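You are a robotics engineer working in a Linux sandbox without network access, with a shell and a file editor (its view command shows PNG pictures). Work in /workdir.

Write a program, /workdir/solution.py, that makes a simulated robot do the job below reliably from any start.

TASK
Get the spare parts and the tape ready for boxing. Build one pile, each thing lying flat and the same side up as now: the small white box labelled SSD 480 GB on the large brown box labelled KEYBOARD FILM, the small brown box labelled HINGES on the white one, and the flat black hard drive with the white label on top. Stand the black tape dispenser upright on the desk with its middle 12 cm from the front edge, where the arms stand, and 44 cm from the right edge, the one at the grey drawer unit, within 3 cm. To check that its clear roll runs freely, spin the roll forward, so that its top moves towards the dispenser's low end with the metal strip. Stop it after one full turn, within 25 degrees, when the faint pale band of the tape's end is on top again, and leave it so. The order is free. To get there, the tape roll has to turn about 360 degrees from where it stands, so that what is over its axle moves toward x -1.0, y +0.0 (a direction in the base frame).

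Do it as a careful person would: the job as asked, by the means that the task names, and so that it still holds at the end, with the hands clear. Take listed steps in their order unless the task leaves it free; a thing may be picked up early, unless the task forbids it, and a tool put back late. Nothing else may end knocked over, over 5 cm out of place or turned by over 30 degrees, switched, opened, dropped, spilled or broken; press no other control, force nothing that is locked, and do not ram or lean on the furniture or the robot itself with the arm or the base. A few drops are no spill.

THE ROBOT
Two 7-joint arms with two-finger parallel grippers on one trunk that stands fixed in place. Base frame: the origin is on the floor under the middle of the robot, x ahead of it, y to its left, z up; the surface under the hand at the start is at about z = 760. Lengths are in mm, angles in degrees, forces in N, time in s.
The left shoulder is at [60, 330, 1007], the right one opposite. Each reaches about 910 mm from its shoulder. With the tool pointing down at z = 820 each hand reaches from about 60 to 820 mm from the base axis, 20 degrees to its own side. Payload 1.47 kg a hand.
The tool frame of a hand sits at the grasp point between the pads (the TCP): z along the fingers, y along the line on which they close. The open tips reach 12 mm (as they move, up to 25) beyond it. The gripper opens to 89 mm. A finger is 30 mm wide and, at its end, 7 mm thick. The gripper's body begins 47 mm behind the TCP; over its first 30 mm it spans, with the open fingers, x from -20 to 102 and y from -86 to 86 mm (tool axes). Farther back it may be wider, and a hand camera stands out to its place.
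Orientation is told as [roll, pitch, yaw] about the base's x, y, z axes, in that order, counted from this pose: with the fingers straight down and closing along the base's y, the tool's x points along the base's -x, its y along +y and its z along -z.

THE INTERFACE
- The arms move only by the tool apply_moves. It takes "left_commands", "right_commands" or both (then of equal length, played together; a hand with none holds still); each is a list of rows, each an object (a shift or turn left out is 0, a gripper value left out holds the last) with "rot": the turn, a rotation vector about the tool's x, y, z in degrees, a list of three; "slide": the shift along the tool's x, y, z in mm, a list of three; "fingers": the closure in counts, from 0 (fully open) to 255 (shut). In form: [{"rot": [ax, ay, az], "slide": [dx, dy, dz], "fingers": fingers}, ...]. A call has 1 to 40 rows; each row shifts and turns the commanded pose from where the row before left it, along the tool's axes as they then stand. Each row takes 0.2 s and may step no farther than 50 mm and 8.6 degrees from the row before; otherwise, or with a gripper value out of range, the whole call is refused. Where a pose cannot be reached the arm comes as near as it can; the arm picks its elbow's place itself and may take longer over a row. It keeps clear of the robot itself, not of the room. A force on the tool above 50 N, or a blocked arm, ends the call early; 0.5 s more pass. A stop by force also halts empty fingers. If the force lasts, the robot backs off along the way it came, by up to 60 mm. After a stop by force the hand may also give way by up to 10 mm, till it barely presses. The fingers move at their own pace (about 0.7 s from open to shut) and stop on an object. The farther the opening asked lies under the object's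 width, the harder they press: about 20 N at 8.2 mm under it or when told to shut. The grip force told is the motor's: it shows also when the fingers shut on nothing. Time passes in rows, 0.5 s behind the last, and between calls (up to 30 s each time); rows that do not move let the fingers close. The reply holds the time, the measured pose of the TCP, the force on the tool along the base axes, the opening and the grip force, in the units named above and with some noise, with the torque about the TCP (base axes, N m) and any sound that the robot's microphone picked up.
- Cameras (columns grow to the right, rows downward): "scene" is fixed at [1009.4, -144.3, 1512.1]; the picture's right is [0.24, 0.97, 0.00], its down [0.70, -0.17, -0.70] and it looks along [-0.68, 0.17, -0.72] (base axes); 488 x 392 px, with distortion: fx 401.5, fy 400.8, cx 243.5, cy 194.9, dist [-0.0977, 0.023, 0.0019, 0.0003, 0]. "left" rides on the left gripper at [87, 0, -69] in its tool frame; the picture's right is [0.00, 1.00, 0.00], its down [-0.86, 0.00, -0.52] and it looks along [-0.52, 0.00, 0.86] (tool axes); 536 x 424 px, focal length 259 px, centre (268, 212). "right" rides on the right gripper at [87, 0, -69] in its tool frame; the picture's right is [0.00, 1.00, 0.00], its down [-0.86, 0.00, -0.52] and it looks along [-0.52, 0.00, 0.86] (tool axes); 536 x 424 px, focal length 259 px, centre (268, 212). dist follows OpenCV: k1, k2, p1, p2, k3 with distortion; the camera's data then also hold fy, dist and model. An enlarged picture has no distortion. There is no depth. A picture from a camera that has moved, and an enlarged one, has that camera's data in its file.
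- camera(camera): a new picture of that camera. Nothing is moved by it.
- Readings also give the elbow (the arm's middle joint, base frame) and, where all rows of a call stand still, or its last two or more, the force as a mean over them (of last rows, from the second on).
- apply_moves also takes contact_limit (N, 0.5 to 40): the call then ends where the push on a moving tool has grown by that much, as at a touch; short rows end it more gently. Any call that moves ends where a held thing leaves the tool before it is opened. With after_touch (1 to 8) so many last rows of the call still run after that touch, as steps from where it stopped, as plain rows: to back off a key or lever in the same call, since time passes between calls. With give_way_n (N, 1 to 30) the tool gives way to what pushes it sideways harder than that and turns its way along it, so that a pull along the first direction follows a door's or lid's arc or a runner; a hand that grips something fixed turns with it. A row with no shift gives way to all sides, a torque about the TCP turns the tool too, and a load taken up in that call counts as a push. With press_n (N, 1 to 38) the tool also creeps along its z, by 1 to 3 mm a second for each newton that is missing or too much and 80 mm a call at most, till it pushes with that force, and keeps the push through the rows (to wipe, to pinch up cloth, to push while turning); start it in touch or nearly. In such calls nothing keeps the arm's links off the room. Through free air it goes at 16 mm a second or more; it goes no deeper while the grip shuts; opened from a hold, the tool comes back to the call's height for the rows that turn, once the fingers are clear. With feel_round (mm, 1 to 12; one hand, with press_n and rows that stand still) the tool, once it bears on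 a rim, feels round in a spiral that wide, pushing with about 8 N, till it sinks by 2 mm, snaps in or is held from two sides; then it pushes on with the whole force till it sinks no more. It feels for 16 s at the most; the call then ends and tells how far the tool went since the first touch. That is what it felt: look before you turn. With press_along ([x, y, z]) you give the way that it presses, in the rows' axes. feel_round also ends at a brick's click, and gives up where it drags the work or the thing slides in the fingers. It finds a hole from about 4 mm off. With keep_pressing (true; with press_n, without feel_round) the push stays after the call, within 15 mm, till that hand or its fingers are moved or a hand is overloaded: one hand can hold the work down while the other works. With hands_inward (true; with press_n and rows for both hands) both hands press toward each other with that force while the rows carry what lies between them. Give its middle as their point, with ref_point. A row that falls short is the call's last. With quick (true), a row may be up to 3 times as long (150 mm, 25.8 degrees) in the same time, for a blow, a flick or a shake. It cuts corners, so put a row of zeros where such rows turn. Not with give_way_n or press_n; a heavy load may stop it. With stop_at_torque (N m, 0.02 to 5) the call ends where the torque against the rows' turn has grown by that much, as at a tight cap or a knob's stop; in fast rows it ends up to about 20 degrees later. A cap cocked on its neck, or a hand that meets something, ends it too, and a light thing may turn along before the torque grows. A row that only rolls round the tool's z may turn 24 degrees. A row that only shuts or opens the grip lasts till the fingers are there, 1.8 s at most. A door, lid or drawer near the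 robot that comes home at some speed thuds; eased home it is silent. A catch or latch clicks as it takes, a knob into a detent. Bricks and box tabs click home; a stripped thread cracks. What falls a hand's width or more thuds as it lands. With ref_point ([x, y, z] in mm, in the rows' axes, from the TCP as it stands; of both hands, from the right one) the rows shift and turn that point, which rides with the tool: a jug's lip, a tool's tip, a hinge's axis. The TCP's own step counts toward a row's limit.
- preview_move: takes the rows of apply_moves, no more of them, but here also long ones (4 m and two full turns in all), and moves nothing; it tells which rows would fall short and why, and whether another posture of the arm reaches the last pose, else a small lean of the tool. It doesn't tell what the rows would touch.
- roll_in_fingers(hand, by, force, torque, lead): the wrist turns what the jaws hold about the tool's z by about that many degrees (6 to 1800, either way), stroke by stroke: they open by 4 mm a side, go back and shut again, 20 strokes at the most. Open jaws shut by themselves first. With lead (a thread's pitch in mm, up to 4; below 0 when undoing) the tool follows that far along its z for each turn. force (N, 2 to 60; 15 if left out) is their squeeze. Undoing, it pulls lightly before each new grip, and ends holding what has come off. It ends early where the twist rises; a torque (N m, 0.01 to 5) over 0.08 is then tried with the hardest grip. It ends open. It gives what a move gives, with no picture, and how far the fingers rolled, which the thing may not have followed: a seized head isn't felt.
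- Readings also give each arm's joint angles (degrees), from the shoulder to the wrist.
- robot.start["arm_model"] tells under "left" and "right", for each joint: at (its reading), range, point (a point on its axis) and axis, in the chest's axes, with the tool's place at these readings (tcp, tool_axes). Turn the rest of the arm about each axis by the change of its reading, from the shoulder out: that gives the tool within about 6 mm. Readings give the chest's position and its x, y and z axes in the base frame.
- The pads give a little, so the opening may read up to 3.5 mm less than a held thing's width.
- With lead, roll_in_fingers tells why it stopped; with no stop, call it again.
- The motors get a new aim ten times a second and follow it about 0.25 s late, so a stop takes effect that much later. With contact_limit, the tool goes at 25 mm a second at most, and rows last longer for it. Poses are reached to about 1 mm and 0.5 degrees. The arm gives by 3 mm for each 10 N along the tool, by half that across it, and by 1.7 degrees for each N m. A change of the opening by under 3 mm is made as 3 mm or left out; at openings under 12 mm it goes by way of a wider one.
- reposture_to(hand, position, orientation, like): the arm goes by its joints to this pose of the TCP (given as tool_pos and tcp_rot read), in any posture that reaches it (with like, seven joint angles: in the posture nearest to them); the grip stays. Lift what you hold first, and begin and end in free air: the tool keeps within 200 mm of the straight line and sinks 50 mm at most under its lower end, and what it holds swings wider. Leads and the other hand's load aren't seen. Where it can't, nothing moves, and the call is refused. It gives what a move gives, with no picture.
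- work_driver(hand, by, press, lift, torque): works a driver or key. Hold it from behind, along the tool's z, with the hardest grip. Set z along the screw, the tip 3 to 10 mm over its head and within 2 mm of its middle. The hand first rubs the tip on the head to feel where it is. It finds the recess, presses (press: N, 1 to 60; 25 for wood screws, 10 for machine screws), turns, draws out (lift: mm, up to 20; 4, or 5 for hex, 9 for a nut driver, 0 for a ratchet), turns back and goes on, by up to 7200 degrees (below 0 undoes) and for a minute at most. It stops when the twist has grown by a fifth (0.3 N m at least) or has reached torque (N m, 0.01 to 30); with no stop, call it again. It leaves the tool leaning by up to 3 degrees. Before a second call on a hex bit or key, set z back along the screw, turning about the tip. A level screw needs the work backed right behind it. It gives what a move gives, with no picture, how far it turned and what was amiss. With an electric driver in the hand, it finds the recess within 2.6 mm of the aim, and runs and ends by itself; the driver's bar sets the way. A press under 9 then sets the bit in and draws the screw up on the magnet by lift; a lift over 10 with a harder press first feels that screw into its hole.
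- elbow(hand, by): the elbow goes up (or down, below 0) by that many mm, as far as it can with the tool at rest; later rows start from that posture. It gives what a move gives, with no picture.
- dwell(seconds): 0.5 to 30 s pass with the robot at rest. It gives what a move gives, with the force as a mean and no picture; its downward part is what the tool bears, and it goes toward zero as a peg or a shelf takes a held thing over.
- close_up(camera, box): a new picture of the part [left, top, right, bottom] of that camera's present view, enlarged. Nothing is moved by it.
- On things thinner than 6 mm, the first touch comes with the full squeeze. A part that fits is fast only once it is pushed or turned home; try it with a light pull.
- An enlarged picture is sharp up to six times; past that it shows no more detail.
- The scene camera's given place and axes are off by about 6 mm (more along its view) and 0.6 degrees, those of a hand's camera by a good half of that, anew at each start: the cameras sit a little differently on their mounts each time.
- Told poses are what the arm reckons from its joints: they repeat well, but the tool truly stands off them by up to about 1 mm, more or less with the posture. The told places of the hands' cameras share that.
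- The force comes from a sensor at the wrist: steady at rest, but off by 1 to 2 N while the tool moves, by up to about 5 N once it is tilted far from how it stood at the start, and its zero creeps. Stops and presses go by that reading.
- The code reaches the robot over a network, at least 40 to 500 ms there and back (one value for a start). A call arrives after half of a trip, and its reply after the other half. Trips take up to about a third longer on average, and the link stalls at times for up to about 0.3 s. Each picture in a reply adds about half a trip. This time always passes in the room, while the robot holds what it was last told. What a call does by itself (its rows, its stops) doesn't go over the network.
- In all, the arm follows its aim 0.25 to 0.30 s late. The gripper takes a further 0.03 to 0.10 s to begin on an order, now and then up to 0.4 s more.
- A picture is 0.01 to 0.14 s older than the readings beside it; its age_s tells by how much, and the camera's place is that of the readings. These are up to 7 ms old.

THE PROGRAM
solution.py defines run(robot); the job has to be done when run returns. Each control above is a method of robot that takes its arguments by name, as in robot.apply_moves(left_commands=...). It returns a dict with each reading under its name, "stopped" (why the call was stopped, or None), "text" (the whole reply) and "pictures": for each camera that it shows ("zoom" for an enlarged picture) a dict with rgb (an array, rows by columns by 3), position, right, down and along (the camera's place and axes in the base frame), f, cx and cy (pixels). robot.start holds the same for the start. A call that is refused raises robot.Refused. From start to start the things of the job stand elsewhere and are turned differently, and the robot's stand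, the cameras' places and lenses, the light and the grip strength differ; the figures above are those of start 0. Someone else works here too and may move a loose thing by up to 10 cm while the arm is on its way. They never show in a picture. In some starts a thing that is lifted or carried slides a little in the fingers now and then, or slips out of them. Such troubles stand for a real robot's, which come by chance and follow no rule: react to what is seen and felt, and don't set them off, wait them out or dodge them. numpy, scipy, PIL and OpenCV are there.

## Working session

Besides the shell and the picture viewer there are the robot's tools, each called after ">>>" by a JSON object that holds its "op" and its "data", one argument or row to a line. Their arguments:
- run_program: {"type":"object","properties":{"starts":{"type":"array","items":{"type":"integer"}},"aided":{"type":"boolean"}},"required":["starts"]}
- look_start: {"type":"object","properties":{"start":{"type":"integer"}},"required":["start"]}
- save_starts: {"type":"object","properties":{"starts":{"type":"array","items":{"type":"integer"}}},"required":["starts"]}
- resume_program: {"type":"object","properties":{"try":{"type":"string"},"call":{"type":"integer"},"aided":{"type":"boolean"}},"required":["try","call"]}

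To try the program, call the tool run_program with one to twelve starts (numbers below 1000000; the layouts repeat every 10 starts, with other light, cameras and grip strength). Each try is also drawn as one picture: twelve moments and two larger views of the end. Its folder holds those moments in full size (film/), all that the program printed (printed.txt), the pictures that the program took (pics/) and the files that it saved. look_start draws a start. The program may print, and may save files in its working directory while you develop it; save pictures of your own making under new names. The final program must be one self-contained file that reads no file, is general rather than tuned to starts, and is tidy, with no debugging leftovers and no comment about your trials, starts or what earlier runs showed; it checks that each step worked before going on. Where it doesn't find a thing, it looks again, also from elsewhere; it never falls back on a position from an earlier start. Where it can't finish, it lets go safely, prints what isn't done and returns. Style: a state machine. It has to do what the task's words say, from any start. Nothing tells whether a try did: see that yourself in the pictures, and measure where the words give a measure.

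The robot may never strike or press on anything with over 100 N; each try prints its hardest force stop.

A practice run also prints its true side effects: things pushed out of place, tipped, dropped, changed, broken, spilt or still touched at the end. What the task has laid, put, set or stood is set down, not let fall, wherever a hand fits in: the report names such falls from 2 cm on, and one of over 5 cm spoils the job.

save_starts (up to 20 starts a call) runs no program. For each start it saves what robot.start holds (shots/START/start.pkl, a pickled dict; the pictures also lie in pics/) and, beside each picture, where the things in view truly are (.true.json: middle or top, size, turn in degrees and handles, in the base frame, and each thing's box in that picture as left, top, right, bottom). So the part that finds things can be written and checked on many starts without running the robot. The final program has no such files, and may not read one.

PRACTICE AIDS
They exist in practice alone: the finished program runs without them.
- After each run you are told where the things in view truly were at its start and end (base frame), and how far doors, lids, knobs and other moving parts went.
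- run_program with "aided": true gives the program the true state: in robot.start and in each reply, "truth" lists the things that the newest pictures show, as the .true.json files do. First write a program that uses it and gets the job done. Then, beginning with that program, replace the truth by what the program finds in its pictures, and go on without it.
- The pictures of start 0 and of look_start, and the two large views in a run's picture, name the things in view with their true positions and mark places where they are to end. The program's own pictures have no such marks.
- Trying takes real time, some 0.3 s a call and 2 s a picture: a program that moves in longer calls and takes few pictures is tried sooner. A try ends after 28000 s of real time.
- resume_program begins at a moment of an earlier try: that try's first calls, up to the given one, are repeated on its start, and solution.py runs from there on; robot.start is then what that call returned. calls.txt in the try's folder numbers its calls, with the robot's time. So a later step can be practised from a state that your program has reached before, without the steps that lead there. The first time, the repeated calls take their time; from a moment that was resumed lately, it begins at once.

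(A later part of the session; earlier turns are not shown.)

```bash
cd /workdir && cat dev/p1_vision.py
```

```text
# ---------------------------------------------------------------- vision

# Shares of a thing's edges that must show: to stop looking, to believe a new place, to keep the old one.
CLEARLY, SURELY, LIKELY = 0.85, 0.65, 0.5
# The changes of a pose that are tried in one round of fitting.
FLAT_TRIALS, TUMBLED_TRIALS = lattice(*[(-1, 1, 13)] * 3), lattice(*[(-1, 1, 3)] * 6)


def step(value, width):
    """A soft 0-to-1 step at value = 0."""
    return np.clip(0.5 + value / (2 * width), 0, 1)


def sample(image, pixels):
    pixels = pixels.astype(np.float32)
    flat = pixels.reshape(-1, pixels.shape[-2], 2)
    values = cv2.remap(image, flat, None, cv2.INTER_LINEAR, borderMode=cv2.BORDER_CONSTANT)
    return values.reshape(pixels.shape[:-1] + image.shape[2:])


class Lens:
    """What is learnt about one hand camera: how it sits on its mount, and how the wood looks in it."""

    def __init__(self):
        self.shift, self.twist = np.zeros(3), np.zeros(3)
        self.wood = None


class View:
    """A picture with its camera, and the solids (fingers, load, other hand) that block it."""

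    def __init__(self, picture, lens, solids):
        self.lens = lens
        self.told_eye = np.array(picture["position"], float)
        self.told_axes = np.array([picture[key] for key in ("right", "down", "along")], float).T
        self.focus, self.centre = picture["f"], np.array([picture["cx"], picture["cy"]]) - 0.5
        self.rgb = np.asarray(picture["rgb"], np.float32)
        logs = np.log(cv2.GaussianBlur(self.rgb, (0, 0), 0.7) + 8)
        self.light, self.warmth = logs.mean(2), logs[..., 0] - logs[..., 2]
        self.detail = self.light - cv2.GaussianBlur(self.light, (0, 0), 2.5)
        self.grain = cv2.GaussianBlur(np.abs(self.detail), (0, 0), 2)
        self.colour = np.dstack([self.light, self.warmth])
        self.materials = None
        self.free = np.zeros(self.light.shape, np.float32)
        self.free[2:-2, 2:-2] = 1
        self.set_mount()
        for solid in solids:
            ahead = solid[(solid - self.eye) @ self.axes[:, 2] > 10]
            if len(ahead) >= 3:
                outline = cv2.convexHull(self.project(ahead).round().astype(np.int32))
                cv2.fillConvexPoly(self.free, outline, 0)
        self.free = cv2.erode(self.free, np.ones((7, 7), np.uint8))

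    def set_mount(self):
        self.eye = self.told_eye + self.told_axes @ self.lens.shift
        self.axes = self.told_axes @ Rotation.from_rotvec(self.lens.twist, degrees=True).as_matrix()

    def project(self, points):
        seen = (points - self.eye) @ self.axes
        pixels = seen[..., :2] / np.maximum(seen[..., 2:], 1e-3) * self.focus + self.centre
        return np.clip(pixels, -2e4, 2e4)

    def shows(self, points, things=()):
        """Which of the points are in the picture and hidden neither by the robot nor by the things."""
        clear = sample(self.free, self.project(points)) > 0.99
        for thing in things:
            clear &= ~thing.hides(points, self.eye)
        return clear

    def overlooks(self, points, things=()):
        """Which of the points it shows from high enough above to judge their colour."""
        rays = self.eye - points
        return self.shows(points, things) & (rays[:, 2] > 0.55 * np.linalg.norm(rays, axis=1))

    def on_plane(self, pixels, z):
        rays = np.c_[(pixels - self.centre) / self.focus, np.ones(len(pixels))] @ self.axes.T
        return self.eye + rays * (z - self.eye[2]) / rays[:, 2:]

    def wood_pixels(self):
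        """Light, warmth and grain of the pixels that look like the desk's wood."""
        warm = (self.free > 0) & (self.warmth > 0.3) & (self.grain > 0.012)
        return np.c_[self.light[warm], self.warmth[warm], self.grain[warm]]

    def looks(self, kind):
        """How much each pixel looks like the given material, from 0 to 1."""
        if self.materials is None:
            self.materials = self.sort_pixels()
        return self.materials[kind]

    def sort_pixels(self):
        light, warmth, grain = self.lens.wood
        pixels = self.wood_pixels()
        if len(pixels) > 0.1 * self.light.size:
            light = np.median(pixels[:, 0])
        light, warmth = self.light - light, self.warmth - warmth
        warm = step(warmth + 0.23, 0.08) * step(light + 1.0, 0.2)
        grey = (1 - warm) * step(warmth + 0.8, 0.1)
        smooth = step(0.55 - self.grain / grain, 0.15)
        materials = {"warm": warm, "wood": warm * (1 - smooth), "grey": grey,
                     "card": warm * smooth * step(light - 0.05, 0.1),
                     "white": grey * smooth * step(light - 0.3, 0.1),
                     "pale": grey * step(light - 0.3, 0.1),
                     "dark": grey * step(0.3 - light, 0.1), "light": light}
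        return {kind: share.astype(np.float32) for kind, share in materials.items()}


def plane_grid(x_range, y_range, z, cell):
    xs, ys = np.meshgrid(np.arange(*x_range, cell), np.arange(*y_range, cell), indexing="ij")
    return np.dstack([xs, ys, np.full(xs.shape, z)])


def seen_on(views, kind, points):
    """The mean look of points over the views that show them, and the weight of those views."""
    total, weight = np.zeros(points.shape[:-1], np.float32), np.zeros(points.shape[:-1], np.float32)
    for view in views:
        pixels = view.project(points)
        rays = view.eye - points
        steepness = np.clip(rays[..., 2] / np.linalg.norm(rays, axis=-1), 0, 1) ** 4
        share = sample(view.free, pixels) * steepness
        total += share * sample(view.looks(kind), pixels)
        weight += share
    return total / np.maximum(weight, 1e-6), weight


def match_grain(views, z):
    """Pixels of the same spot of wood in two views: a list of (view, view, pixels, pixels)."""
    cell, half, reach = 1.5, 14, 9
    grid = plane_grid((250, 950), (-850, 750), z, cell)
    flats = []
    for view in views:
        pixels = view.project(grid)
        near = np.linalg.norm(grid[..., :2] - view.eye[:2], axis=-1) < 1.1 * (view.eye[2] - z)
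        light = sample(view.light, pixels)
        detail = cv2.GaussianBlur(light, (0, 0), 0.8) - cv2.GaussianBlur(light, (0, 0), 3)
        wood = sample(view.looks("wood") * view.free, pixels) * near
        flats.append((detail, cv2.blur(wood, (2 * half + 1,) * 2) > 0.8))
    matches, margin = [], half + reach
    for (i, (first, good_i)), (j, (second, good_j)) in itertools.combinations(enumerate(flats), 2):
        spots = np.argwhere((good_i & good_j)[margin:-margin:16, margin:-margin:16]) * 16 + margin
        here, there = [], []
        for row, col in spots[::1 + len(spots) // 80]:
            patch = first[row - half:row + half + 1, col - half:col + half + 1]
            area = second[row - margin:row + margin + 1, col - margin:col + margin + 1]
            likeness = cv2.matchTemplate(area, patch, cv2.TM_CCOEFF_NORMED)
            r, c = np.unravel_index(likeness.argmax(), likeness.shape)
            if likeness[r, c] > 0.6 and 0 < r < 2 * reach and 0 < c < 2 * reach:
                lag = [r - reach + peak_offset(likeness[r - 1:r + 2, c]),
                       c - reach + peak_offset(likeness[r, c - 1:c + 2]), 0]
                here.append(grid[row, col])
                there.append(grid[row, col] + cell * np.array(lag))
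        if len(here) >= 4:
            matches.append((views[i], views[j], views[i].project(np.array(here)),
                            views[j].project(np.array(there))))
    return matches


def peak_offset(three):
    return 0.5 * (three[0] - three[2]) / min(three[0] - 2 * three[1] + three[2], -1e-9)


def calibrate(views, z, z_doubt):
    """Finds the cameras' mount errors and the desk's height from the wood's grain seen twice.

    Returns that height, or None if there is too little grain or the views do not agree.
    """
    lenses = list({id(view.lens): view.lens for view in views}.values())
    for lens in lenses:
        lens.wood = np.median(np.vstack([v.wood_pixels() for v in views if v.lens is lens]), axis=0)
    matches = match_grain(views, z)
    if sum(len(match[2]) for match in matches) < 60:
        return None
    spreads = np.array([2.5, 2.5, 2.5, 0.3, 0.3, 0.3] * len(lenses) + [z_doubt])

    def mismatch(values):
        values = values * spreads
        for lens, own in zip(lenses, values[:-1].reshape(-1, 6)):
            lens.shift, lens.twist = own[:3], own[3:]
        for view in views:
            view.set_mount()
        height = z + values[-1]
        return np.concatenate([(a.on_plane(p, height) - b.on_plane(q, height))[:, :2].ravel()
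                               for a, b, p, q in matches])

    def cost(values):
        errors = mismatch(values)
        return np.r_[np.sign(errors) * np.sqrt(np.log1p(errors ** 2)) / 3, values]

    best = least_squares(cost, np.zeros(len(spreads))).x
    return z + best[-1] * z_doubt if np.median(np.abs(mismatch(best))) < 1.5 else None


def border_line(warm, seen, grid):
    """The straight border where, down the rows of the maps, the floor ends and a stretch of wood begins."""
    def mean_from(share, rows):
        sums = np.cumsum(np.pad(share * seen, ((1, rows - 1), (0, 0))), axis=0)
        return (sums[rows:] - sums[:-rows]) / rows

    span = 8
    rise = mean_from(1 - warm, span)[:-span] + mean_from(warm, span)[span:]
    rise[mean_from(warm, 60)[span:] < 0.8] = 0
    points = []
    for col in range(rise.shape[1]):
        rows = np.flatnonzero(rise[:, col] > 1.7)
        if len(rows):
            row = rows[0] + rise[rows[0]:rows[0] + span, col].argmax() + span
            points.append((grid[row, col, :2] + grid[row - 1, col, :2]) / 2)
    points = np.array(points)
    if len(points) < 40:
        return None
    pairs = np.random.default_rng(0).integers(len(points), size=(200, 2))
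    best = np.zeros(len(points), bool)
    for a, b in points[pairs]:
        length = np.linalg.norm(b - a)
        if length > 50:
            close = np.abs((points - a) @ np.array([a[1] - b[1], b[0] - a[0]])) < 3 * length
            best = close if close.sum() > best.sum() else best
    if best.sum() < max(40, 0.5 * len(points)):
        return None
    middle = points[best].mean(0)
    return middle, np.linalg.svd(points[best] - middle, full_matrices=False)[2][0]


def find_desk(views, z):
    """The desk, from its front and right edges against the floor, or None."""
    grid = plane_grid((200, 900), (-1000, 600), z, 2.0)
    warm, weight = seen_on(views, "warm", grid)
    front = border_line(warm, weight > 0.05, grid)
    if front is None:
        return None
    inward = np.array([front[1][1], -front[1][0]]) * np.sign(front[1][1])
    # A camera in front of the desk sees its front face too, so the edge is taken from the others.
    above = [view for view in views if (view.eye[:2] - front[0]) @ inward > 10]
    warm, weight = seen_on(above, "warm", grid)
    front = border_line(warm, weight > 0.05, grid) or front
    depth = (grid[..., :2] - front[0]) @ inward
    strip = (weight > 0.05) & (depth > 10) & (depth < 240) & (grid[..., 1] < -350)
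    right = border_line(warm.T, strip.T, grid.transpose(1, 0, 2))
    if right is None or abs(front[1] @ right[1]) > 0.08:
        return None
    corner = front[0] + front[1] * ((right[0] - front[0]) @ front[1])
    return Desk(np.append(corner, z), wrap(bearing(front[1]) + 90, 180))


def edges_of(name):
    """A thing's edges in its own frame: (start, end, how far inside the silhouette it still shows)."""
    def ring(points, depth):
        return [(a, b, depth) for a, b in zip(points, points[1:] + points[:1])]

    if name == DISPENSER:
        edges = ring(list(METAL_STRIP), math.inf)
        for side in (-1, 1):
            edges += [(a, b, 5.0 if min(a[2], b[2]) > 60 else 0.4)
                      for a, b, _ in ring([(x, side * WALL_Y, z) for x, z in WALL_OUTLINE], 0)]
            rim = [roll_point(angle, side * ROLL_WIDTH / 2) for angle in (-36, 0, 36)]
            edges += ring(rim, math.inf)[:2]
        return edges + [((x, -WALL_Y, z), (x, WALL_Y, z), 0.4) for x, z in (WALL_OUTLINE[0], (51, 24))]
    length, width, height = SIZES[name]
    plan = [(sx * length / 2, sy * width / 2) for sx, sy in ((-1, -1), (1, -1), (1, 1), (-1, 1))]
    return (ring([(x, y, height) for x, y in plan], math.inf) + ring([(x, y, 0) for x, y in plan], 0.4)
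            + [((x, y, 0), (x, y, height), 0.4) for x, y in plan])


def roll_point(angle, across):
    """A point on the tape roll in the dispenser's frame, turned forward from the top by the angle."""
    angle = math.radians(angle)
    return AXLE + [-ROLL_RADIUS * math.sin(angle), across, ROLL_RADIUS * math.cos(angle)]


def edge_pieces(thing, view, others):
    """The thing's edges that the view shows, cut into pieces of eight points each."""
    edges = edges_of(thing.name)
    ends = thing.to_base([(a, b) for a, b, _ in edges])
    if ((ends - view.eye) @ view.axes[:, 2]).min() < 15:
        return np.zeros((0, 8, 3))
    pixels = view.project(ends)
    outline = cv2.convexHull(pixels.reshape(-1, 2).astype(np.float32))
    pieces = []
    for (a, b), (p, q), (_, _, depth) in zip(ends, pixels, edges):
        inside = cv2.pointPolygonTest(outline, tuple(map(float, (p + q) / 2)), True)
        if np.linalg.norm(q - p) > 5 and inside * np.linalg.norm(a - view.eye) / view.focus < depth:
            count = max(1, round(np.linalg.norm(b - a) / 22))
            shares = np.linspace(0.04, 0.96, count * 8).reshape(count, 8, 1)
            pieces.extend(a + shares * (b - a))
    pieces = np.array(pieces).reshape(-1, 8, 3)
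    return pieces[view.shows(pieces, others).all(1)] if len(pieces) else pieces


def edge_evidence(thing, views, others, reach):
    """For each visible edge piece: the contrast across it at each half step out to the reach,
    how many steps it moves with each change of the thing's pose, and its weight."""
    offsets = np.arange(-2 * reach - 2, 2 * reach + 3) / 2
    nudged = [thing.changed(change) for change in np.diag(thing.leverage)]
    evidence = [(np.zeros((0, 4 * reach + 1), np.float32), np.zeros((0, len(nudged))), np.zeros(0))]
    for view in views:
        pieces = edge_pieces(thing, view, others)
        if not len(pieces):
            continue
        pixels, middles = view.project(pieces), pieces.mean(1)
        pace = max(1.0, 0.8 * view.focus / np.linalg.norm(view.eye - middles.mean(0)))
        along = pixels[:, -1] - pixels[:, 0]
        lengths = np.linalg.norm(along, axis=1)
        normals = np.c_[-along[:, 1], along[:, 0]] / lengths[:, None]
        moved = view.project(np.array([other.to_base(thing.to_own(middles)) for other in nudged]))
        slopes = ((moved - view.project(middles)) * normals).sum(2).T
        spots = pixels[:, :, None] + normals[:, None, None] * pace * offsets[:, None]
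        colour, free = sample(view.colour, spots).mean(1), sample(view.free, spots).min(1) > 0.99
        contrast = np.linalg.norm(colour[:, 4:] - colour[:, :-4], axis=2) * (free[:, 4:] & free[:, :-4])
        evidence.append((contrast, slopes / pace, np.sqrt(lengths / pace)))
    return [np.concatenate(parts) for parts in zip(*evidence)]


def fit_edges(thing, views, others, play):
    """The thing, moved by about the play at most, so that its edges lie on those of the pictures."""
    trials = FLAT_TRIALS if thing.flat else TUMBLED_TRIALS
    for span in (span for span in ((18, 9, 3, 1) if thing.flat else (12, 9, 6, 4, 3, 2, 1)) if span <= play):
        reach = 4 + 3 * span
        contrast, slopes, weights = edge_evidence(thing, views, others, reach)
        if not len(weights):
            break
        places = np.clip(2 * (span * slopes @ trials.T + reach), 0, contrast.shape[1] - 1.001)
        blur = span // 6 if thing.flat else span // 2
        strength = cv2.dilate(np.sqrt(contrast + 0.02), np.ones((1, 2 * blur + 1), np.uint8))
        index, rows = places.astype(int), np.arange(len(strength))[:, None]
        values = strength[rows, index] + (places - index) * (strength[rows, index + 1] - strength[rows, index])
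        best = trials[(weights @ values - 1e-2 * np.abs(trials).sum(1)).argmax()]
        thing = thing.changed(span * best * thing.leverage)
    return thing


def edge_tally(things, rest, views):
    """The weight of the things' edges that the pictures bear out, the weight of all their visible
    edges, and whether the former fix the first thing's position and turn."""
    borne_weight, all_weight, fixed = 0.0, 0.0, False
    for thing in things:
        others = [other for other in things + rest if other is not thing]
        contrast, slopes, weights = edge_evidence(thing, views, others, 4)
        near = contrast[:, 6:11].max(1)
        borne = (near > 0.09) & (near > 0.4 * contrast.max(1))
        borne_weight, all_weight = borne_weight + weights[borne].sum(), all_weight + weights.sum()
        if thing is things[0]:
            hold = slopes[borne, :3] / np.linalg.norm(slopes[borne, :2], axis=1, keepdims=True)
            fixed = np.linalg.eigvalsh(hold.T @ hold)[0] > 0.25
    return borne_weight, all_weight, fixed


def mean_look(kind, points, views, others):
    """The mean look of those points that the views overlook, or None if they are too few."""
    values = []
    for view in views:
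        values.extend(sample(view.looks(kind), view.project(points))[view.overlooks(points, others)])
    return float(np.mean(values)) if len(values) >= 6 else None


def top_points(thing, inset):
    x, y = thing.size[:2] / 2 - inset
    height = AXLE[2] if thing.name == DISPENSER else thing.size[2]
    return thing.to_base(lattice((-x, x, 23), (-y, y, 15), (height, height, 1)))


def shown_share(thing, views, others):
    """The share of the thing's top that at least one view overlooks."""
    return float(np.any([view.overlooks(top_points(thing, 0), others) for view in views], axis=0).mean())


def likeness(thing, views, others):
    """How well the thing's visible top has that thing's colours and marks, from 0 to 1."""
    def look(kind, points, unseen=0.0):
        value = mean_look(kind, points, views, others)
        return unseen if value is None else value

    def patches(which, sign):
        return thing.to_base(np.vstack([lattice((x0, x1, 7), (y0, y1, 4), (thing.size[2], thing.size[2], 1))
                                        for x0, x1, y0, y1 in which]) * [sign, sign, 1])

    if thing.name == DRIVE:
        label = max(look("light", patches(LABEL_PATCHES, sign), -9) - look("light", patches(BLACK_PATCHES, sign), 9)
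                    for sign in (-1, 1))
        return float(step(look("grey", top_points(thing, 4)) - 0.6, 0.2) * step(label - 0.4, 0.15))
    if thing.name == DISPENSER:
        (x0, y0, z0), _, (x1, y1, z1), _ = METAL_STRIP
        strip = lattice((x0 + 2, x1 - 2, 2), (y0 + 5, y1 - 5, 8), ((z0 + z1) / 2, (z0 + z1) / 2, 1))
        shine = look("light", thing.to_base(strip), 9) - look("light", thing.to_base(strip + [11, 0, 0]), 0)
        return float(step(look("grey", top_points(thing, 4)) - 0.6, 0.2) * step(shine - 0.4, 0.3))
    if thing.name == WHITE:
        return float(step(look("pale", top_points(thing, 4)) - 0.5, 0.25))
    return float(step(look("card", top_points(thing, 10)) - 0.4, 0.25))


def candidates(name, views, desk, level, allowed):
    """Likely places of a thing that lies at this level: where a patch of its size has its colour."""
    cell = 3.0
    length, width, height = SIZES[name]
    kind, inset = {LARGE: ("card", 6), SMALL: ("card", 6), WHITE: ("white", 6),
                   DRIVE: ("grey", 0), DISPENSER: ("dark", 0)}[name]
    grid = plane_grid((desk.corner[0] - 120, desk.corner[0] + 560), (desk.corner[1] - 60, 800),
                      level + min(height, 60), cell)
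    own = desk.to_own(grid)
    possible = allowed(grid) & (own[..., 0] > 0) & (own[..., 0] < 440) & (own[..., 1] > 0)
    if not possible.any():
        return []
    rows, cols = np.nonzero(possible)
    window = np.s_[max(rows.min() - 50, 0):rows.max() + 50, max(cols.min() - 50, 0):cols.max() + 50]
    grid, possible = grid[window], possible[window]
    look, weight = seen_on(views, kind, grid)
    known = (weight > 0.02).astype(np.float32)
    ticks = np.arange(-48, 49) * cell
    best, best_yaw = np.full(look.shape, -1.0), np.zeros(look.shape)
    for yaw in range(-90, 90, 6):
        spots = np.dstack(np.meshgrid(ticks, ticks, indexing="ij")) @ turn_z(yaw)[:2, :2]
        beyond = np.maximum(np.abs(spots[..., 0]) - length / 2, np.abs(spots[..., 1]) - width / 2) + inset
        means = []
        for patch in (beyond < 0, (beyond > 2) & (beyond < 20)):
            patch = patch.astype(np.float32) / patch.sum()
            means.append(cv2.filter2D(look * known, -1, patch) / np.maximum(cv2.filter2D(known, -1, patch), 0.6))
        score = np.where(possible, means[0] - means[1], -1)
        best_yaw[score > best] = yaw
        best = np.maximum(best, score)
    found = []
    while len(found) < 4 and best.max() > 0.2:
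        row, col = np.unravel_index(best.argmax(), best.shape)
        found.append(Thing(name, np.append(grid[row, col, :2], level), best_yaw[row, col]))
        best[np.linalg.norm(grid - grid[row, col], axis=-1) < 30] = -1
    return found


def guesses(name, views, desk, others, near, radius):
    """Rough places where the thing may be, on the desk or on one of the boxes."""
    bases = [other for other in others if other.name in PILE[:PILE.index(name)]] if name in PILE else []
    for base in [None] + bases:
        level = base.top if base else desk.z

        def allowed(grid):
            fits = np.linalg.norm(grid[..., :2] - near[:2], axis=-1) < radius
            for other in others:
                inside = (np.abs(other.to_own(grid)[..., :2]) < other.size[:2] / 2).all(-1)
                if other is base:
                    fits &= inside
                elif other.foot[2] < level + 3 < other.top:
                    fits &= ~inside
            return fits

        for guess in candidates(name, views, desk, level, allowed):
            for turn in (0, 90, 180, 270) if name == DISPENSER else (0, 90) if name == SMALL else (0,):
                yield replace(guess, yaw=wrap(guess.yaw + turn))


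def leaning_guesses(fallen, others, desk):
    """Rough poses in which a thing that came down about here may lean on one of the others."""
    for x, y, turn in lattice((-90, 90, 9), (-90, 90, 9), (-80, 80, 9)):
        guess = fallen.laid(desk.z).changed([x, y, turn])
        for other in (other for other in others if other.foot[2] < desk.z + 3):
            own = other.to_own(guess.foot)[:2]
            away = other.axes[:, :2] @ (own - np.clip(own, -other.size[:2] / 2, other.size[:2] / 2))
            gap = np.linalg.norm(away)
            if 0 < gap < guess.size[0] / 2:
                for angle in (25, 50):
                    tipped = replace(guess, tilt=tuple(np.cross(UP, away)[:2] * angle / gap))
                    yield replace(tipped, foot=tipped.foot + UP * (desk.z - tipped.corners()[:, 2].min()))
                break


def hardly_tipped(thing, others, desk):
    """Whether a tumbled pose is as good as flat on the desk or on a box."""
    levels = [desk.z] + [other.top for other in others if thing.laid(other.top).rests_on(other)]
    return 0 < math.hypot(*thing.tilt) < 8 and any(abs(thing.foot[2] - level) < 8 for level in levels)


def locate(name, old, others, views, desk, radius=170.0, fallen=False):
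    """Where the thing is now, followed by what rests on it; None if the views do not show it.

    Each possible place is rated by how much better the pictures' edges are explained with the
    thing there than without it, so that it cannot borrow the edges of the other things.
    """
    riders = old.riders(others) if old else []
    rest = [other for other in others if other.name not in [rider.name for rider in riders]]
    borne_without, all_without, _ = edge_tally(rest, [], views)
    options = []

    def group_at(thing):
        return [thing] + [rider.carried(old, thing) for rider in riders]

    def consider(guess, play):
        group = group_at(fit_edges(guess, views, rest + group_at(guess)[1:], play))
        borne, visible, fixed = edge_tally(group, rest, views)
        if not fixed or hardly_tipped(group[0], rest, desk):
            return
        borne_rest, all_rest, _ = edge_tally(rest, group, views)
        gain = borne + borne_rest - borne_without - (visible + all_rest - all_without) / 2
        look = 1.0 if name == LARGE else likeness(group[0], views, rest)
        if not guess.flat:
            # A sloping top catches the light differently, so its colour counts for little.
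            look = 0.8 + 0.2 * look
        sure = look * min(borne / visible, 0.5 + gain / visible)
        if guess is old and play <= 3:
            if borne / visible > LIKELY and look > 0.3:
                options.append((gain + 0.1 * visible, sure, group))
        elif sure > SURELY and (name == LARGE or shown_share(group[0], views, rest) > 0.4):
            options.append((gain, sure, group))

    def best():
        return max(options, key=lambda option: option[0], default=(0.0, 0.0, None))

    if old:
        consider(old, 3)
        consider(old, 18)
    if best()[1] < CLEARLY:
        for guess in guesses(name, views, desk, rest, old.foot if old else desk.corner, radius):
            consider(guess, 18)
    if best()[1] < CLEARLY and old and name == LARGE:
        # Under a pile or a load it shows too little colour to be picked out, so its edges are sought all round.
        for x, y, turn in lattice((-102, 102, 7), (-102, 102, 7), (-9, 9, 2)):
            consider(replace(old, foot=old.foot + [x, y, 0], yaw=old.yaw + turn), 18)
    if best()[1] < CLEARLY and fallen:
        for guess in leaning_guesses(old, rest, desk):
            consider(guess, 18)
    return best()[2]


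def stays(thing, views, others):
    """Whether the views, which need not show its top, still show the thing's edges where they should be."""
    borne, visible, _ = edge_tally([fit_edges(thing, views, others, 3)], others, views)
    return borne >= 0.4 * visible


def band_angle(dispenser, view):
    """How far forward of the top the pale band is, or None if the view does not show it."""
    angles = np.arange(-150, 151)
    across = np.linspace(-0.4, 0.4, 25) * ROLL_WIDTH
    points = dispenser.to_base([[roll_point(angle, y) for y in across] for angle in angles])
    middles = points[:, len(across) // 2]
    rays = view.eye - middles
    facing = ((middles - dispenser.to_base(AXLE)) * rays).sum(1) / ROLL_RADIUS / np.linalg.norm(rays, axis=1)
    usable = (facing > 0.3) & view.shows(points).all(1)
    light = sample(view.light, view.project(points))
    jumps = np.roll(light, -2, axis=0) - np.roll(light, 2, axis=0)
    # The band's ends are sharp and run right across the roll, which glints do not.
    rise, fall = (np.where(usable, np.percentile(sign * jumps, 25, axis=1), 0) for sign in (1, -1))
    rise, fall = (np.max([np.roll(edge, k) for k in (-1, 0, 1)], axis=0) * 0.8 + edge * 0.2 for edge in (rise, fall))
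    rise, fall = rise[:-BAND_WIDTH], fall[BAND_WIDTH:]
    scores = np.sqrt(np.maximum(rise, 0) * np.maximum(fall, 0)) * (np.minimum(rise, fall) > 0.06)
    return float(angles[scores.argmax()] + BAND_WIDTH / 2) if scores.max() > 0.12 else None
```

```bash
cd /workdir && cat dev/p2_arms.py
```

```text
# ---------------------------------------------------------------- the arms

FULL_GAP, GAP_PER_COUNT = 88.8, 0.35
FINGER_WIDTH = 30.0
FINGERS_DOWN = np.diag([-1.0, 1.0, -1.0])
# Shoulder to wrist with the elbow still well bent; and the wrist's place behind and beside the TCP.
ARM_SPAN, WRIST_BACK, WRIST_ASIDE = 632.0, 247.0, 76.0
WRIST_MARGIN = 22.0


class Trouble(Exception):
    """A step did not go as it should."""


def tip_depth(gap):
    """How far the finger tips reach beyond the TCP at this opening."""
    return float(np.interp(gap, (0, 26, 47, 61, 68, 75, 82, 88.8), (24.1, 24.5, 22.8, 20.5, 18.7, 16.9, 14.4, 12)))


def gripper_points(gap):
    """Points on those sides of the gripper that could meet something, in the tool frame."""
    tip = tip_depth(gap)
    profile = ((0, 0), (8, 0), (13, 12), (15, 22), (18, 32), (24, 40), (32, 47))
    fingers = [(x, side * (gap / 2 + out), tip - up) for x in np.linspace(-0.5, 0.5, 6) * FINGER_WIDTH
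               for side in (-1, 1) for out, up in profile]
    return np.vstack([fingers, lattice((-21, 21, 5), (-87, 87, 19), (-47, -47, 1)),
                      lattice((30, 103, 8), (-25, 25, 6), (-47, -47, 1)),
                      lattice((-60, 50, 8), (-88, 88, 12), (-77, -77, 1))])


def finger_blocks(gap):
    """Blocks round the fingers and their links, in the tool frame."""
    blocks = [block((-30, -90, -60), (30, 90, -45))]
    for side in (-1, 1):
        blocks.append(block((-16, side * (gap / 2 - 1), -45), (16, side * (gap / 2 + 16), tip_depth(gap) + 3)))
        blocks.append(block((-16, side * gap / 2, -50), (18, side * 90, -22)))
    return blocks


@dataclass(frozen=True)
class Pose:
    """A pose of the TCP. The camera looks towards the bearing yaw; lean lifts the camera's side.

    For a tumbled thing the whole pose has that thing's tilt, and so has its way up.
    """
    pos: np.ndarray
    yaw: float
    lean: float = 0.0
    tilt: tuple = (0.0, 0.0)

    @property
    def axes(self):
        return tipping(self.tilt) @ turn_z(self.yaw) @ tipping((0.0, self.lean)) @ FINGERS_DOWN

    @property
    def up(self):
        return tipping(self.tilt)[:, 2]

    def to_base(self, points):
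        return points @ self.axes.T + self.pos

    def shifted(self, by):
        return replace(self, pos=self.pos + by)

    def raised(self, by):
        return self.shifted(by * self.up)

    def at_height(self, z):
        return self.raised((z - self.pos[2]) / self.up[2])

    def towards(self, other, share):
        def mix(here, there):
            return here + share * np.subtract(there, here)

        return Pose(mix(self.pos, other.pos), mix(self.yaw, other.yaw), mix(self.lean, other.lean),
                    tuple(mix(self.tilt, other.tilt)))

    def turn_to(self, other):
        """An upper bound of the angle turned on the way to the other pose."""
        return math.hypot(other.yaw - self.yaw, other.lean - self.lean) + math.dist(self.tilt, other.tilt)


class Hand:
    """One arm with its gripper and camera. It keeps track of the pose that it was last told."""

    def __init__(self, robot, name, readings):
        self.robot, self.name, self.readings = robot, name, readings
        self.side = 1 if name == "left" else -1
        self.shoulder = np.add(readings["chest position"], robot.start["arm_model"][name]["point"][1])
        self.lens = Lens()
        self.told_pos, self.told_axes = self.pos, self.axes

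    def read(self, what):
        return self.readings[f"{self.name}_{what}"]

    @property
    def pos(self):
        return np.array(self.read("tool_pos"), float)

    @property
    def axes(self):
        return Rotation.from_euler("xyz", self.read("tcp_rot"), degrees=True).as_matrix() @ FINGERS_DOWN

    @property
    def gap(self):
        return self.read("finger_gap")

    @property
    def pose(self):
        """The told pose, its yaw wound as far as the wrist is."""
        yaw, roll, lean = Rotation.from_matrix(self.told_axes @ FINGERS_DOWN).as_euler("ZXY", degrees=True)
        tilt = turn_z(yaw)[:2, 0] * (roll if abs(roll) > 2 else 0.0)
        wound = bearing(self.pos - self.shoulder) + 180 + self.side * self.read("joint angles")[6]
        return Pose(self.told_pos, wound + wrap(yaw - wound), lean, tuple(tilt))

    def wrist_turn(self, pose):
        """The wrist's turn at the pose, from 0 at one end of its range to 360 at the other."""
        return (pose.yaw - bearing(pose.pos - self.shoulder)) % 360

    def wound(self, pose):
        return replace(pose, yaw=bearing(pose.pos - self.shoulder) + self.wrist_turn(pose))

    def stretch(self, pose):
        along = pose.axes[:, 2]
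        arm = pose.pos - WRIST_BACK * along - self.shoulder
        return math.hypot(np.linalg.norm(np.cross(arm, along)) - WRIST_ASIDE, arm @ along)

    def reaches(self, pose):
        return self.stretch(pose) < ARM_SPAN and abs(self.wrist_turn(pose) - 180) < 180 - WRIST_MARGIN

    def within_reach(self, pose):
        """The pose, drawn back towards the shoulder as far as is needed to reach it."""
        inward = turn_z(bearing(self.shoulder - pose.pos))[:, 0]
        nearer = (pose.shifted(back * inward) for back in range(0, 600, 5))
        return next((near for near in nearer if self.stretch(near) < ARM_SPAN), pose)

    def send(self, rows, **options):
        """Plays the rows; returns why they were stopped, or None."""
        for first in range(0, len(rows), 40):
            reply = self.robot.apply_moves(**{f"{self.name}_commands": rows[first:first + 40]}, **options)
            self.readings.update(reply)
            if reply["stopped"]:
                return reply["stopped"]
        return None

    def follow(self, way, speed, **options):
        """Moves from the told pose through the poses of the way; returns why it was stopped, or None."""
        way = [self.pose] + list(way)
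        efforts = [max(math.dist(a.pos, b.pos) / (0.2 * speed), a.turn_to(b) / 8) for a, b in zip(way, way[1:])]
        marks = np.cumsum([0] + efforts) + 1e-6 * np.arange(len(way))
        ramp = [] if options or marks[-1] < 2 else [0.3, 0.65]
        paces = np.array(ramp + [1.0] * math.ceil(marks[-1] - 2 * sum(ramp)) + ramp[::-1])
        rows, pos, axes = [], self.told_pos, self.told_axes
        for place in np.interp(np.cumsum(paces) / paces.sum() * marks[-1], marks, np.arange(len(way))):
            index = min(int(place), len(way) - 2)
            pose = way[index].towards(way[index + 1], place - index)
            rows.append({"rot": Rotation.from_matrix(axes.T @ pose.axes).as_rotvec(degrees=True).tolist(),
                         "slide": (axes.T @ (pose.pos - pos)).tolist()})
            pos, axes = pose.pos, pose.axes
        stopped = self.send(rows, **options)
        # The readings scatter round the told pose, so they only correct it in part unless they are far off.
        twist = Rotation.from_matrix(axes.T @ self.axes).as_rotvec(degrees=True)
        trust = 1.0 if stopped or np.linalg.norm(self.pos - pos) > 2.5 or np.linalg.norm(twist) > 1.5 else 0.4
        self.told_pos = pos + trust * (self.pos - pos)
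        self.told_axes = axes @ Rotation.from_rotvec(trust * twist, degrees=True).as_matrix()
        return stopped

    def is_at(self, pose, within):
        twist = Rotation.from_matrix(pose.axes.T @ self.axes).magnitude()
        return np.linalg.norm(self.pos - pose.pos) < within and math.degrees(twist) < within

    def go(self, *way, speed=220.0, within=4.0):
        """Moves through free air and makes sure that it got there."""
        for _ in range(3):
            stopped = self.follow(way, speed)
            if stopped:
                raise Trouble(f"the {self.name} hand was stopped: {stopped}")
            if self.is_at(way[-1], within):
                return
            way = way[-1:]
        if not self.is_at(way[-1], 4.0):
            raise Trouble(f"the {self.name} hand fell short of its aim")

    def swing(self, pose):
        """A long move, on which the arm draws in wherever the turning hand would be out of reach."""
        start, end = self.pose, self.wound(pose)
        self.go(*(self.within_reach(start.towards(end, share)) for share in np.linspace(0.1, 1, 10)))

    def tuck_elbow(self, z):
        """Rises to z and puts the elbow back over the arm, if it has wandered to where the joints lack room."""
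        if abs(self.read("joint angles")[2]) > 40:
            self.rise(z)
            like = [-self.side * bearing(self.pos - self.shoulder), 0, 0, 105, 0, 85,
                    self.side * (self.wrist_turn(self.pose) - 180)]
            with contextlib.suppress(self.robot.Refused):
                self.readings.update(self.robot.reposture_to(
                    hand=self.name, position=self.read("tool_pos"), orientation=self.read("tcp_rot"), like=like))
                self.told_pos, self.told_axes = self.pos, self.axes

    def shift(self, by, speed, **options):
        return self.follow([self.pose.shifted(by)], speed, **options)

    def lower(self, z, speed, force):
        """Goes straight down to z, or till it meets something with that force; tells whether it was stopped."""
        drop = self.told_pos[2] - z
        return drop > 0.2 and self.shift(-drop * UP, speed, contact_limit=force) is not None

    def rise(self, z):
        if self.pos[2] < z - 5:
            stopped = self.follow([self.within_reach(self.pose.at_height(z))], 150.0)
            if stopped:
                raise Trouble(f"the {self.name} hand was stopped: {stopped}")

    def stroke(self, start, way, force):
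        """Sets the shut finger tips down at the start and draws them along the way; returns how far they went."""
        if self.gap > 2:
            self.set_gap(0)
        self.go(self.wound(start.raised(10)), speed=150.0, within=1.5)
        if not self.lower(start.pos[2] - 6, 8.0, 2.0) or self.pos[2] > start.pos[2] + 6:
            raise Trouble("the finger tips met nothing at the height expected")
        before = self.pos
        self.shift(way, 18.0, press_n=force)
        moved = self.pos - before
        self.shift(20 * UP, 40.0)
        return moved

    def set_gap(self, gap):
        counts = 255 if gap <= 0 else max(0, round((FULL_GAP - gap) / GAP_PER_COUNT))
        self.send([{"fingers": counts}])

    def blocks(self, whole):
        """Blocks round the fingers, or round the whole hand and wrist, in the base frame."""
        blocks = finger_blocks(self.gap)
        if whole:
            blocks += [block((-70, -70, -330), (70, 70, -45)), block((20, -30, -110), (105, 30, -45))]
        return [points @ self.axes.T + self.pos for points in blocks]
```

```bash
cd /workdir && sed -n 1,340p dev/p3_job.py
```

```text
# ---------------------------------------------------------------- planning

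# For each thing: the opening to come with, the height of the finger tips over its underside,
# how far from its middle it may be gripped, and how far the hand may lean.
GRIPS = {WHITE: (FULL_GAP, 3.0, 30, 24), SMALL: (FULL_GAP, 16.0, 20, 24),
         DRIVE: (82.0, 0.6, 20, 16), DISPENSER: (FULL_GAP, 55.0, 10, 16)}
WEIGHTS = {WHITE: 0.8, SMALL: 1.4, DRIVE: 1.0, DISPENSER: 7.0}
CARRY_CLEARANCE = 25.0


@dataclass(frozen=True)
class Grip:
    """How a hand takes a thing across its short side: from which end, how far along, how high, leaning how much."""
    hand: Hand
    flip: int
    along: float
    tips: float
    lean: float

    def pose(self, thing):
        lean = math.radians(self.lean)
        height = self.tips + tip_depth(thing.size[1]) * math.cos(lean) + FINGER_WIDTH / 2 * math.sin(lean)
        return self.hand.wound(Pose(thing.to_base([self.along, 0, height]), thing.yaw + self.flip, self.lean, thing.tilt))

    def held(self, thing, pose):
        """Where the thing is when the hand holds it at this pose."""
        turned = replace(thing, yaw=pose.yaw - self.flip, tilt=pose.tilt)
        return replace(turned, foot=turned.foot + pose.pos - self.pose(turned).pos)

    def room(self, thing, others):
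        """The gap between the open gripper at the thing and what is around; negative if it is out of reach."""
        pose = self.pose(thing)
        if not self.hand.reaches(pose.raised(45)):
            return -1.0
        points = pose.to_base(gripper_points(GRIPS[thing.name][0]))
        over_ground = 99.0 if thing.flat else points[:, 2].min() - thing.corners()[:, 2].min()
        return min([other.distance(points) for other in others] + [over_ground])


@dataclass(frozen=True)
class Move:
    """A thing, where it is to go, the grip for that, and the name of the box it goes on, if any."""
    thing: Thing
    target: Thing
    grip: Grip
    base: str


@dataclass(frozen=True)
class Drag:
    """A thing that is to be drawn over the desk: by which hand, from which pose, and along which way."""
    thing: Thing
    hand: Hand
    start: Pose
    way: np.ndarray


def carry_way(move, others):
    """Poses from over the thing to over its target, as low as clears the things on the way."""
    grip, thing = move.grip, move.thing
    start, end = grip.pose(thing), grip.pose(move.target)
    count = 2 + int(math.dist(start.pos, end.pos) / 12 + start.turn_to(end) / 10)
    way = [start.towards(end, share) for share in np.linspace(0, 1, count)]
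    heights = []
    for pose in way:
        pose = pose.at_height(min(start.pos[2], end.pos[2]) + CARRY_CLEARANCE)
        points = np.vstack([pose.to_base(gripper_points(thing.size[1])), grip.held(thing, pose).skin()])
        lift = 0.0
        for other in others:
            over = (np.abs(other.to_own(points)[:, :2]) < other.size[:2] / 2 + CARRY_CLEARANCE).all(1)
            if over.any():
                lift = max(lift, other.top + CARRY_CLEARANCE - points[over, 2].min())
        heights.append(pose.pos[2] + lift)
    steps = np.abs(np.subtract.outer(np.arange(count), np.arange(count)))
    heights = (np.array(heights) - 14.0 * np.maximum(steps - 1, 0)).max(1)
    return [pose.at_height(z) for pose, z in zip(way, heights)]


def can_do(move, others):
    """Whether the hand fits at both ends of the move and reaches all the way."""
    return (min(move.grip.room(move.thing, others), move.grip.room(move.target, others)) > 3
            and all(move.grip.hand.reaches(pose) for pose in carry_way(move, others)))


def plan_move(thing, targets, base, others, hands, failures):
    """The best way to bring the thing to one of the targets, given as (thing there, cost); or None."""
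    if any(other.foot[2] > thing.top - 3 and thing.distance(other.skin()) < 3 for other in others):
        return None
    beside = [other for other in others if other.top > targets[0][0].foot[2] + 3]
    targets = [(target, cost) for target, cost in targets if all(o.distance(target.skin()) > 6 for o in beside)]
    _, tips, slack, most_lean = GRIPS[thing.name]
    heights = [tips] if thing.flat else [tips + more for more in (-2, 4, 9) if tips + more < thing.size[2] - 6]
    options = []
    for grip in itertools.starmap(Grip, itertools.product(
            hands, (0, 180), np.linspace(-slack, slack, 5), heights, range(0, most_lean + 1, 8))):
        room = grip.room(thing, others)
        if room <= 3:
            continue
        hand, start = grip.hand, grip.pose(thing)
        slant = math.degrees(math.acos(min(1.0, -start.axes[2, 2])))
        awkwardness = (slant + 0.4 * abs(grip.along) + grip.tips + 1.5 * max(0.0, 14 - room) + hand.stretch(start) / 100
                       + abs(hand.wrist_turn(start) - 180) / 60 + 15 * failures[thing.name, hand.name, grip.flip])
        for target, cost in targets:
            end = grip.pose(target)
            if hand.reaches(end.raised(45)):
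                cost += awkwardness + abs(end.yaw - start.yaw) / 60 + hand.stretch(end) / 100
                options.append((cost, Move(thing, target, grip, base)))
    options.sort(key=lambda option: option[0])
    return next((move for _, move in options if can_do(move, others)), None)


def drags(thing, others, hands):
    """The ways in which finger tips on a flat thing's top can draw it clear of the others, the shortest first."""
    def gaps(way):
        return np.array([other.distance(thing.skin() + way + 2 * UP) for other in others] + [99.0])

    def fits(hand, *poses):
        points = np.vstack([pose.to_base(gripper_points(0)) for pose in poses])
        return all(hand.reaches(pose.raised(45)) for pose in poses) and all(o.distance(points) > 6 for o in others)

    least = np.minimum(gaps(np.zeros(3)), 6) - 1
    for length in (30, 50, 70):
        ways = [length * turn_z(thing.yaw + heading)[:, 0] for heading in range(0, 360, 30)]
        for way in sorted(ways, key=lambda way: -gaps(way).min()):
            if all((gaps(share * way) > least).all() for share in (0.25, 0.5, 0.75, 1)):
                spot = thing.foot + 15 * way / length + UP * (thing.size[2] + tip_depth(0))
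                starts = [(hand, Pose(spot, thing.yaw + turn)) for hand in hands for turn in range(0, 360, 15)]
                starts.sort(key=lambda start: start[0].stretch(start[1]) + abs(start[0].wrist_turn(start[1]) - 180))
                yield from itertools.islice((Drag(thing, hand, start, way) for hand, start in starts
                                             if fits(hand, start, start.shifted(way))), 1)


# ---------------------------------------------------------------- the job

TRAVEL_HEIGHT, SWIVEL_HEIGHT = 175.0, 290.0
PILE_TOLERANCE, STAND_TOLERANCE, SPIN_TOLERANCE = 14.0, 20.0, 7.0
LONGEST_STROKE = 42.0
MOST_TRIES, MOST_SETBACKS, MOST_STEPS = 8, 20, 300
# Where the left hand looks from (x, y, height over the desk, yaw); the right hand's places mirror these.
STATIONS = ((500, 500, 320, 90), (520, 300, 240, 120), (600, 200, 320, 180), (520, 100, 320, 270))
OTHER_STATIONS = ((420, 560, 380, 100), (600, 380, 300, 200), (430, 200, 300, 300), (620, 120, 240, 230))
PARK = (400, 520, 320, 287)


class State(Enum):
    SURVEY = auto()
    FEEL_DESK = auto()
    CHOOSE = auto()
    APPROACH = auto()
    GRASP = auto()
    CARRY = auto()
    SET_DOWN = auto()
    DRAG_CLEAR = auto()
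    CHECK_PLACE = auto()
    READ_ROLL = auto()
    STROKE_ROLL = auto()
    INSPECT = auto()
    RECOVER = auto()
    FINISH = auto()


class Job:
    """The state machine. Each state is the method of its name, and returns the next state."""

    def __init__(self, robot):
        self.robot = robot
        self.readings = dict(robot.start)
        self.hands = [Hand(robot, name, self.readings) for name in ("left", "right")]
        self.hand, self.holding, self.tare = self.hands[1], False, 0.0
        self.move, self.drag, self.subject = None, None, None
        self.first_views = [self.view(hand, robot.start["pictures"][hand.name]) for hand in self.hands]
        self.desk, self.desk_felt = None, False
        self.things, self.lost, self.missing, self.fallen = {}, set(SIZES), set(), set()
        self.turned, self.spun, self.inspected = 0.0, False, False
        self.tries, self.failures = Counter(), Counter()

    def run(self):
        state, setbacks = State.SURVEY, 0
        for _ in range(MOST_STEPS):
            if state is State.FINISH or setbacks >= MOST_SETBACKS:
                break
            try:
                state = getattr(self, state.name.lower())()
            except (Trouble, self.robot.Refused) as trouble:
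                print(f"{state.name}: {trouble}")
                state, setbacks = State.RECOVER, setbacks + 1
        self.finish()

    # ---- looking

    def view(self, hand, picture):
        solids = [points for other in self.hands for points in other.blocks(whole=other is not hand)]
        if self.holding:
            load = self.move.grip.held(self.move.thing, self.hand.pose)
            solids.append(load.corners() + 3 * CUBE @ turn_z(load.yaw).T)
        return View(picture, hand.lens, solids)

    def picture(self, hand):
        return self.view(hand, self.robot.camera(camera=hand.name)["pictures"][hand.name])

    def close_up(self, hand, whole, point, radius):
        """An enlarged view of what lies within the radius of the point in the whole view."""
        height, width = whole.light.shape
        half = np.array([width / height, 1.0]) * np.clip(
            whole.focus * radius / np.linalg.norm(point - whole.eye), height / 10, height / 2 - 2)
        middle = np.clip(whole.project(point), half, np.array([width, height]) - half)
        box = [int(value) for value in np.r_[middle - half, middle + half]]
        return self.view(hand, self.robot.close_up(camera=hand.name, box=box)["pictures"]["zoom"])

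    def obstacles(self, name):
        """All but the named thing and the one in hand; a lost thing counts where it was last seen."""
        in_hand = self.move.thing.name if self.holding else None
        return [thing for key, thing in self.things.items() if key not in (name, in_hand)]

    def others(self, name):
        return [thing for thing in self.obstacles(name) if thing.name not in self.lost]

    def covered(self, name):
        return name in self.things and bool(self.things[name].riders(self.others(name)))

    def well_shown(self, name, views):
        thing = self.things[name]
        close = [view for view in views if np.linalg.norm(view.eye - thing.foot) < 420]
        if name == LARGE:
            return bool(close) and shown_share(thing, close, ()) > 0.8
        return bool(close) and shown_share(thing, close, self.others(name)) > 0.9

    def refresh(self, views, names, radius=170.0):
        """Follows the named things and all that the views show well; those not found count as lost.

        The large box comes first, as it takes the pile along, and then the pile from the top down,
        as the thing on top vouches for the boxes that it hides.
        """
        for name in (LARGE, DISPENSER, DRIVE, SMALL, WHITE):
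            if name != LARGE and self.covered(name):
                self.lost.discard(name)
            elif name in names or self.known(name) and self.well_shown(name, views):
                if name != LARGE and LARGE in self.lost and name in self.on_large():
                    continue
                group = locate(name, self.things.get(name), self.others(name), views, self.desk, radius,
                               name in self.fallen)
                self.things.update((thing.name, thing) for thing in group or ())
                self.lost = self.lost - {name} if group else self.lost | {name}
        self.missing &= self.lost
        return self.known(*names)

    def on_large(self):
        return [thing.name for thing in self.things[LARGE].riders(self.others(LARGE))] if LARGE in self.things else []

    def examine(self, name):
        """Looks at a thing from above and at a slant, with whichever hand gets there most easily."""
        thing, views = self.things[name], []
        for turns, back, lean in (((0, 180), 0, 0.0), ((45, 135, 225, 315), 90, -15.0)):
            options = []
            for hand, turn in itertools.product(self.hands, turns):
                yaw = thing.yaw + turn
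                ideal = Pose(thing.foot - back * turn_z(yaw)[:, 0], yaw, lean).at_height(self.over(thing.top))
                pose = hand.within_reach(ideal)
                effort = (5 * np.linalg.norm(pose.pos - ideal.pos) + 300 * (hand is not self.hand)
                          + abs(hand.wrist_turn(pose) - hand.wrist_turn(hand.pose)) + 1000 * (not hand.reaches(pose)))
                options.append((effort, hand, pose))
            self.hover(*min(options, key=lambda option: option[0])[1:], thing.top)
            views.append(self.picture(self.hand))
        self.refresh(views, [name])

    # ---- moving

    @property
    def desk_z(self):
        return self.desk.z if self.desk else NOMINAL_DESK_Z

    def station(self, hand, place, lean=0.0):
        x, y, height, yaw = place
        return hand.within_reach(Pose(np.array([x, hand.side * y, self.desk_z + height]), hand.side * yaw, lean))

    def travel(self, hand, pose):
        hand.rise(self.desk_z + TRAVEL_HEIGHT)
        hand.tuck_elbow(self.desk_z + SWIVEL_HEIGHT)
        hand.swing(pose)

    def park(self, hand):
        """Takes the hand out of the way, to where its camera overlooks the middle of the desk."""
        pose = self.station(hand, PARK, lean=-25.0)
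        if not hand.is_at(pose, 5.0):
            self.travel(hand, pose)

    def over(self, top):
        return max(top + 110, self.desk_z + TRAVEL_HEIGHT)

    def hover(self, hand, pose, top):
        """Parks the other hand and brings this one to where it sees what is under the pose."""
        self.hand = hand
        self.park(self.idle_hand)
        self.travel(hand, hand.within_reach(pose.at_height(self.over(top))))

    @property
    def idle_hand(self):
        return next(hand for hand in self.hands if hand is not self.hand)

    # ---- what is done and what is to do

    def known(self, *names):
        return all(name in self.things and name not in self.lost for name in names)

    def in_pile(self, name):
        if name == LARGE:
            return self.known(LARGE)
        base = PILE[PILE.index(name) - 1]
        if not (self.known(name) and self.in_pile(base)):
            return False
        thing, under = self.things[name], self.things[base]
        return thing.rests_on(under) and thing.apart(under) < PILE_TOLERANCE * (2 if self.covered(name) else 1)

    def stand(self, aside=0.0):
        """The dispenser at its place, with its low end towards the robot."""
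        return Thing(DISPENSER, self.desk.point(FROM_FRONT, FROM_RIGHT + aside), self.desk.yaw)

    def stands(self):
        if not self.known(DISPENSER):
            return False
        thing = self.things[DISPENSER]
        return thing.apart(self.stand()) < STAND_TOLERANCE and abs(wrap(thing.yaw - self.desk.yaw)) < 15

    def targets(self, name):
        """Where a thing belongs: the choices with their costs, and the box that it goes on."""
        if name == DISPENSER:
            return [(self.stand(aside), 2 * abs(aside)) for aside in (0, -8, -16, 8, 16)], None
        base = self.things[PILE[PILE.index(name) - 1]]
        foot = np.append(base.foot[:2], base.top)
        return [(Thing(name, foot, base.yaw + turn), 6 if turn % 180 else 0) for turn in (0, 90, 180, 270)], base.name

    def free_spots(self, name):
        """Bare places on the desk, clear of all but the named thing, from the middle outwards."""
        spots = [self.desk.point(depth, across) for depth in (90, 160) for across in range(200, 1200, 50)]
        obstacles = self.others(name) + ([] if name in (None, DISPENSER) else [self.stand()])
        around = lattice((-70, 70, 9), (-70, 70, 9), (0, 0, 1))
        own = [self.things[name]] if self.known(name) else []
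        return sorted((spot for spot in spots if all(other.distance([spot]) > 115 for other in obstacles)
                       and (mean_look("warm", spot + around, self.first_views, self.others(None) + own) or 0) > 0.9),
```

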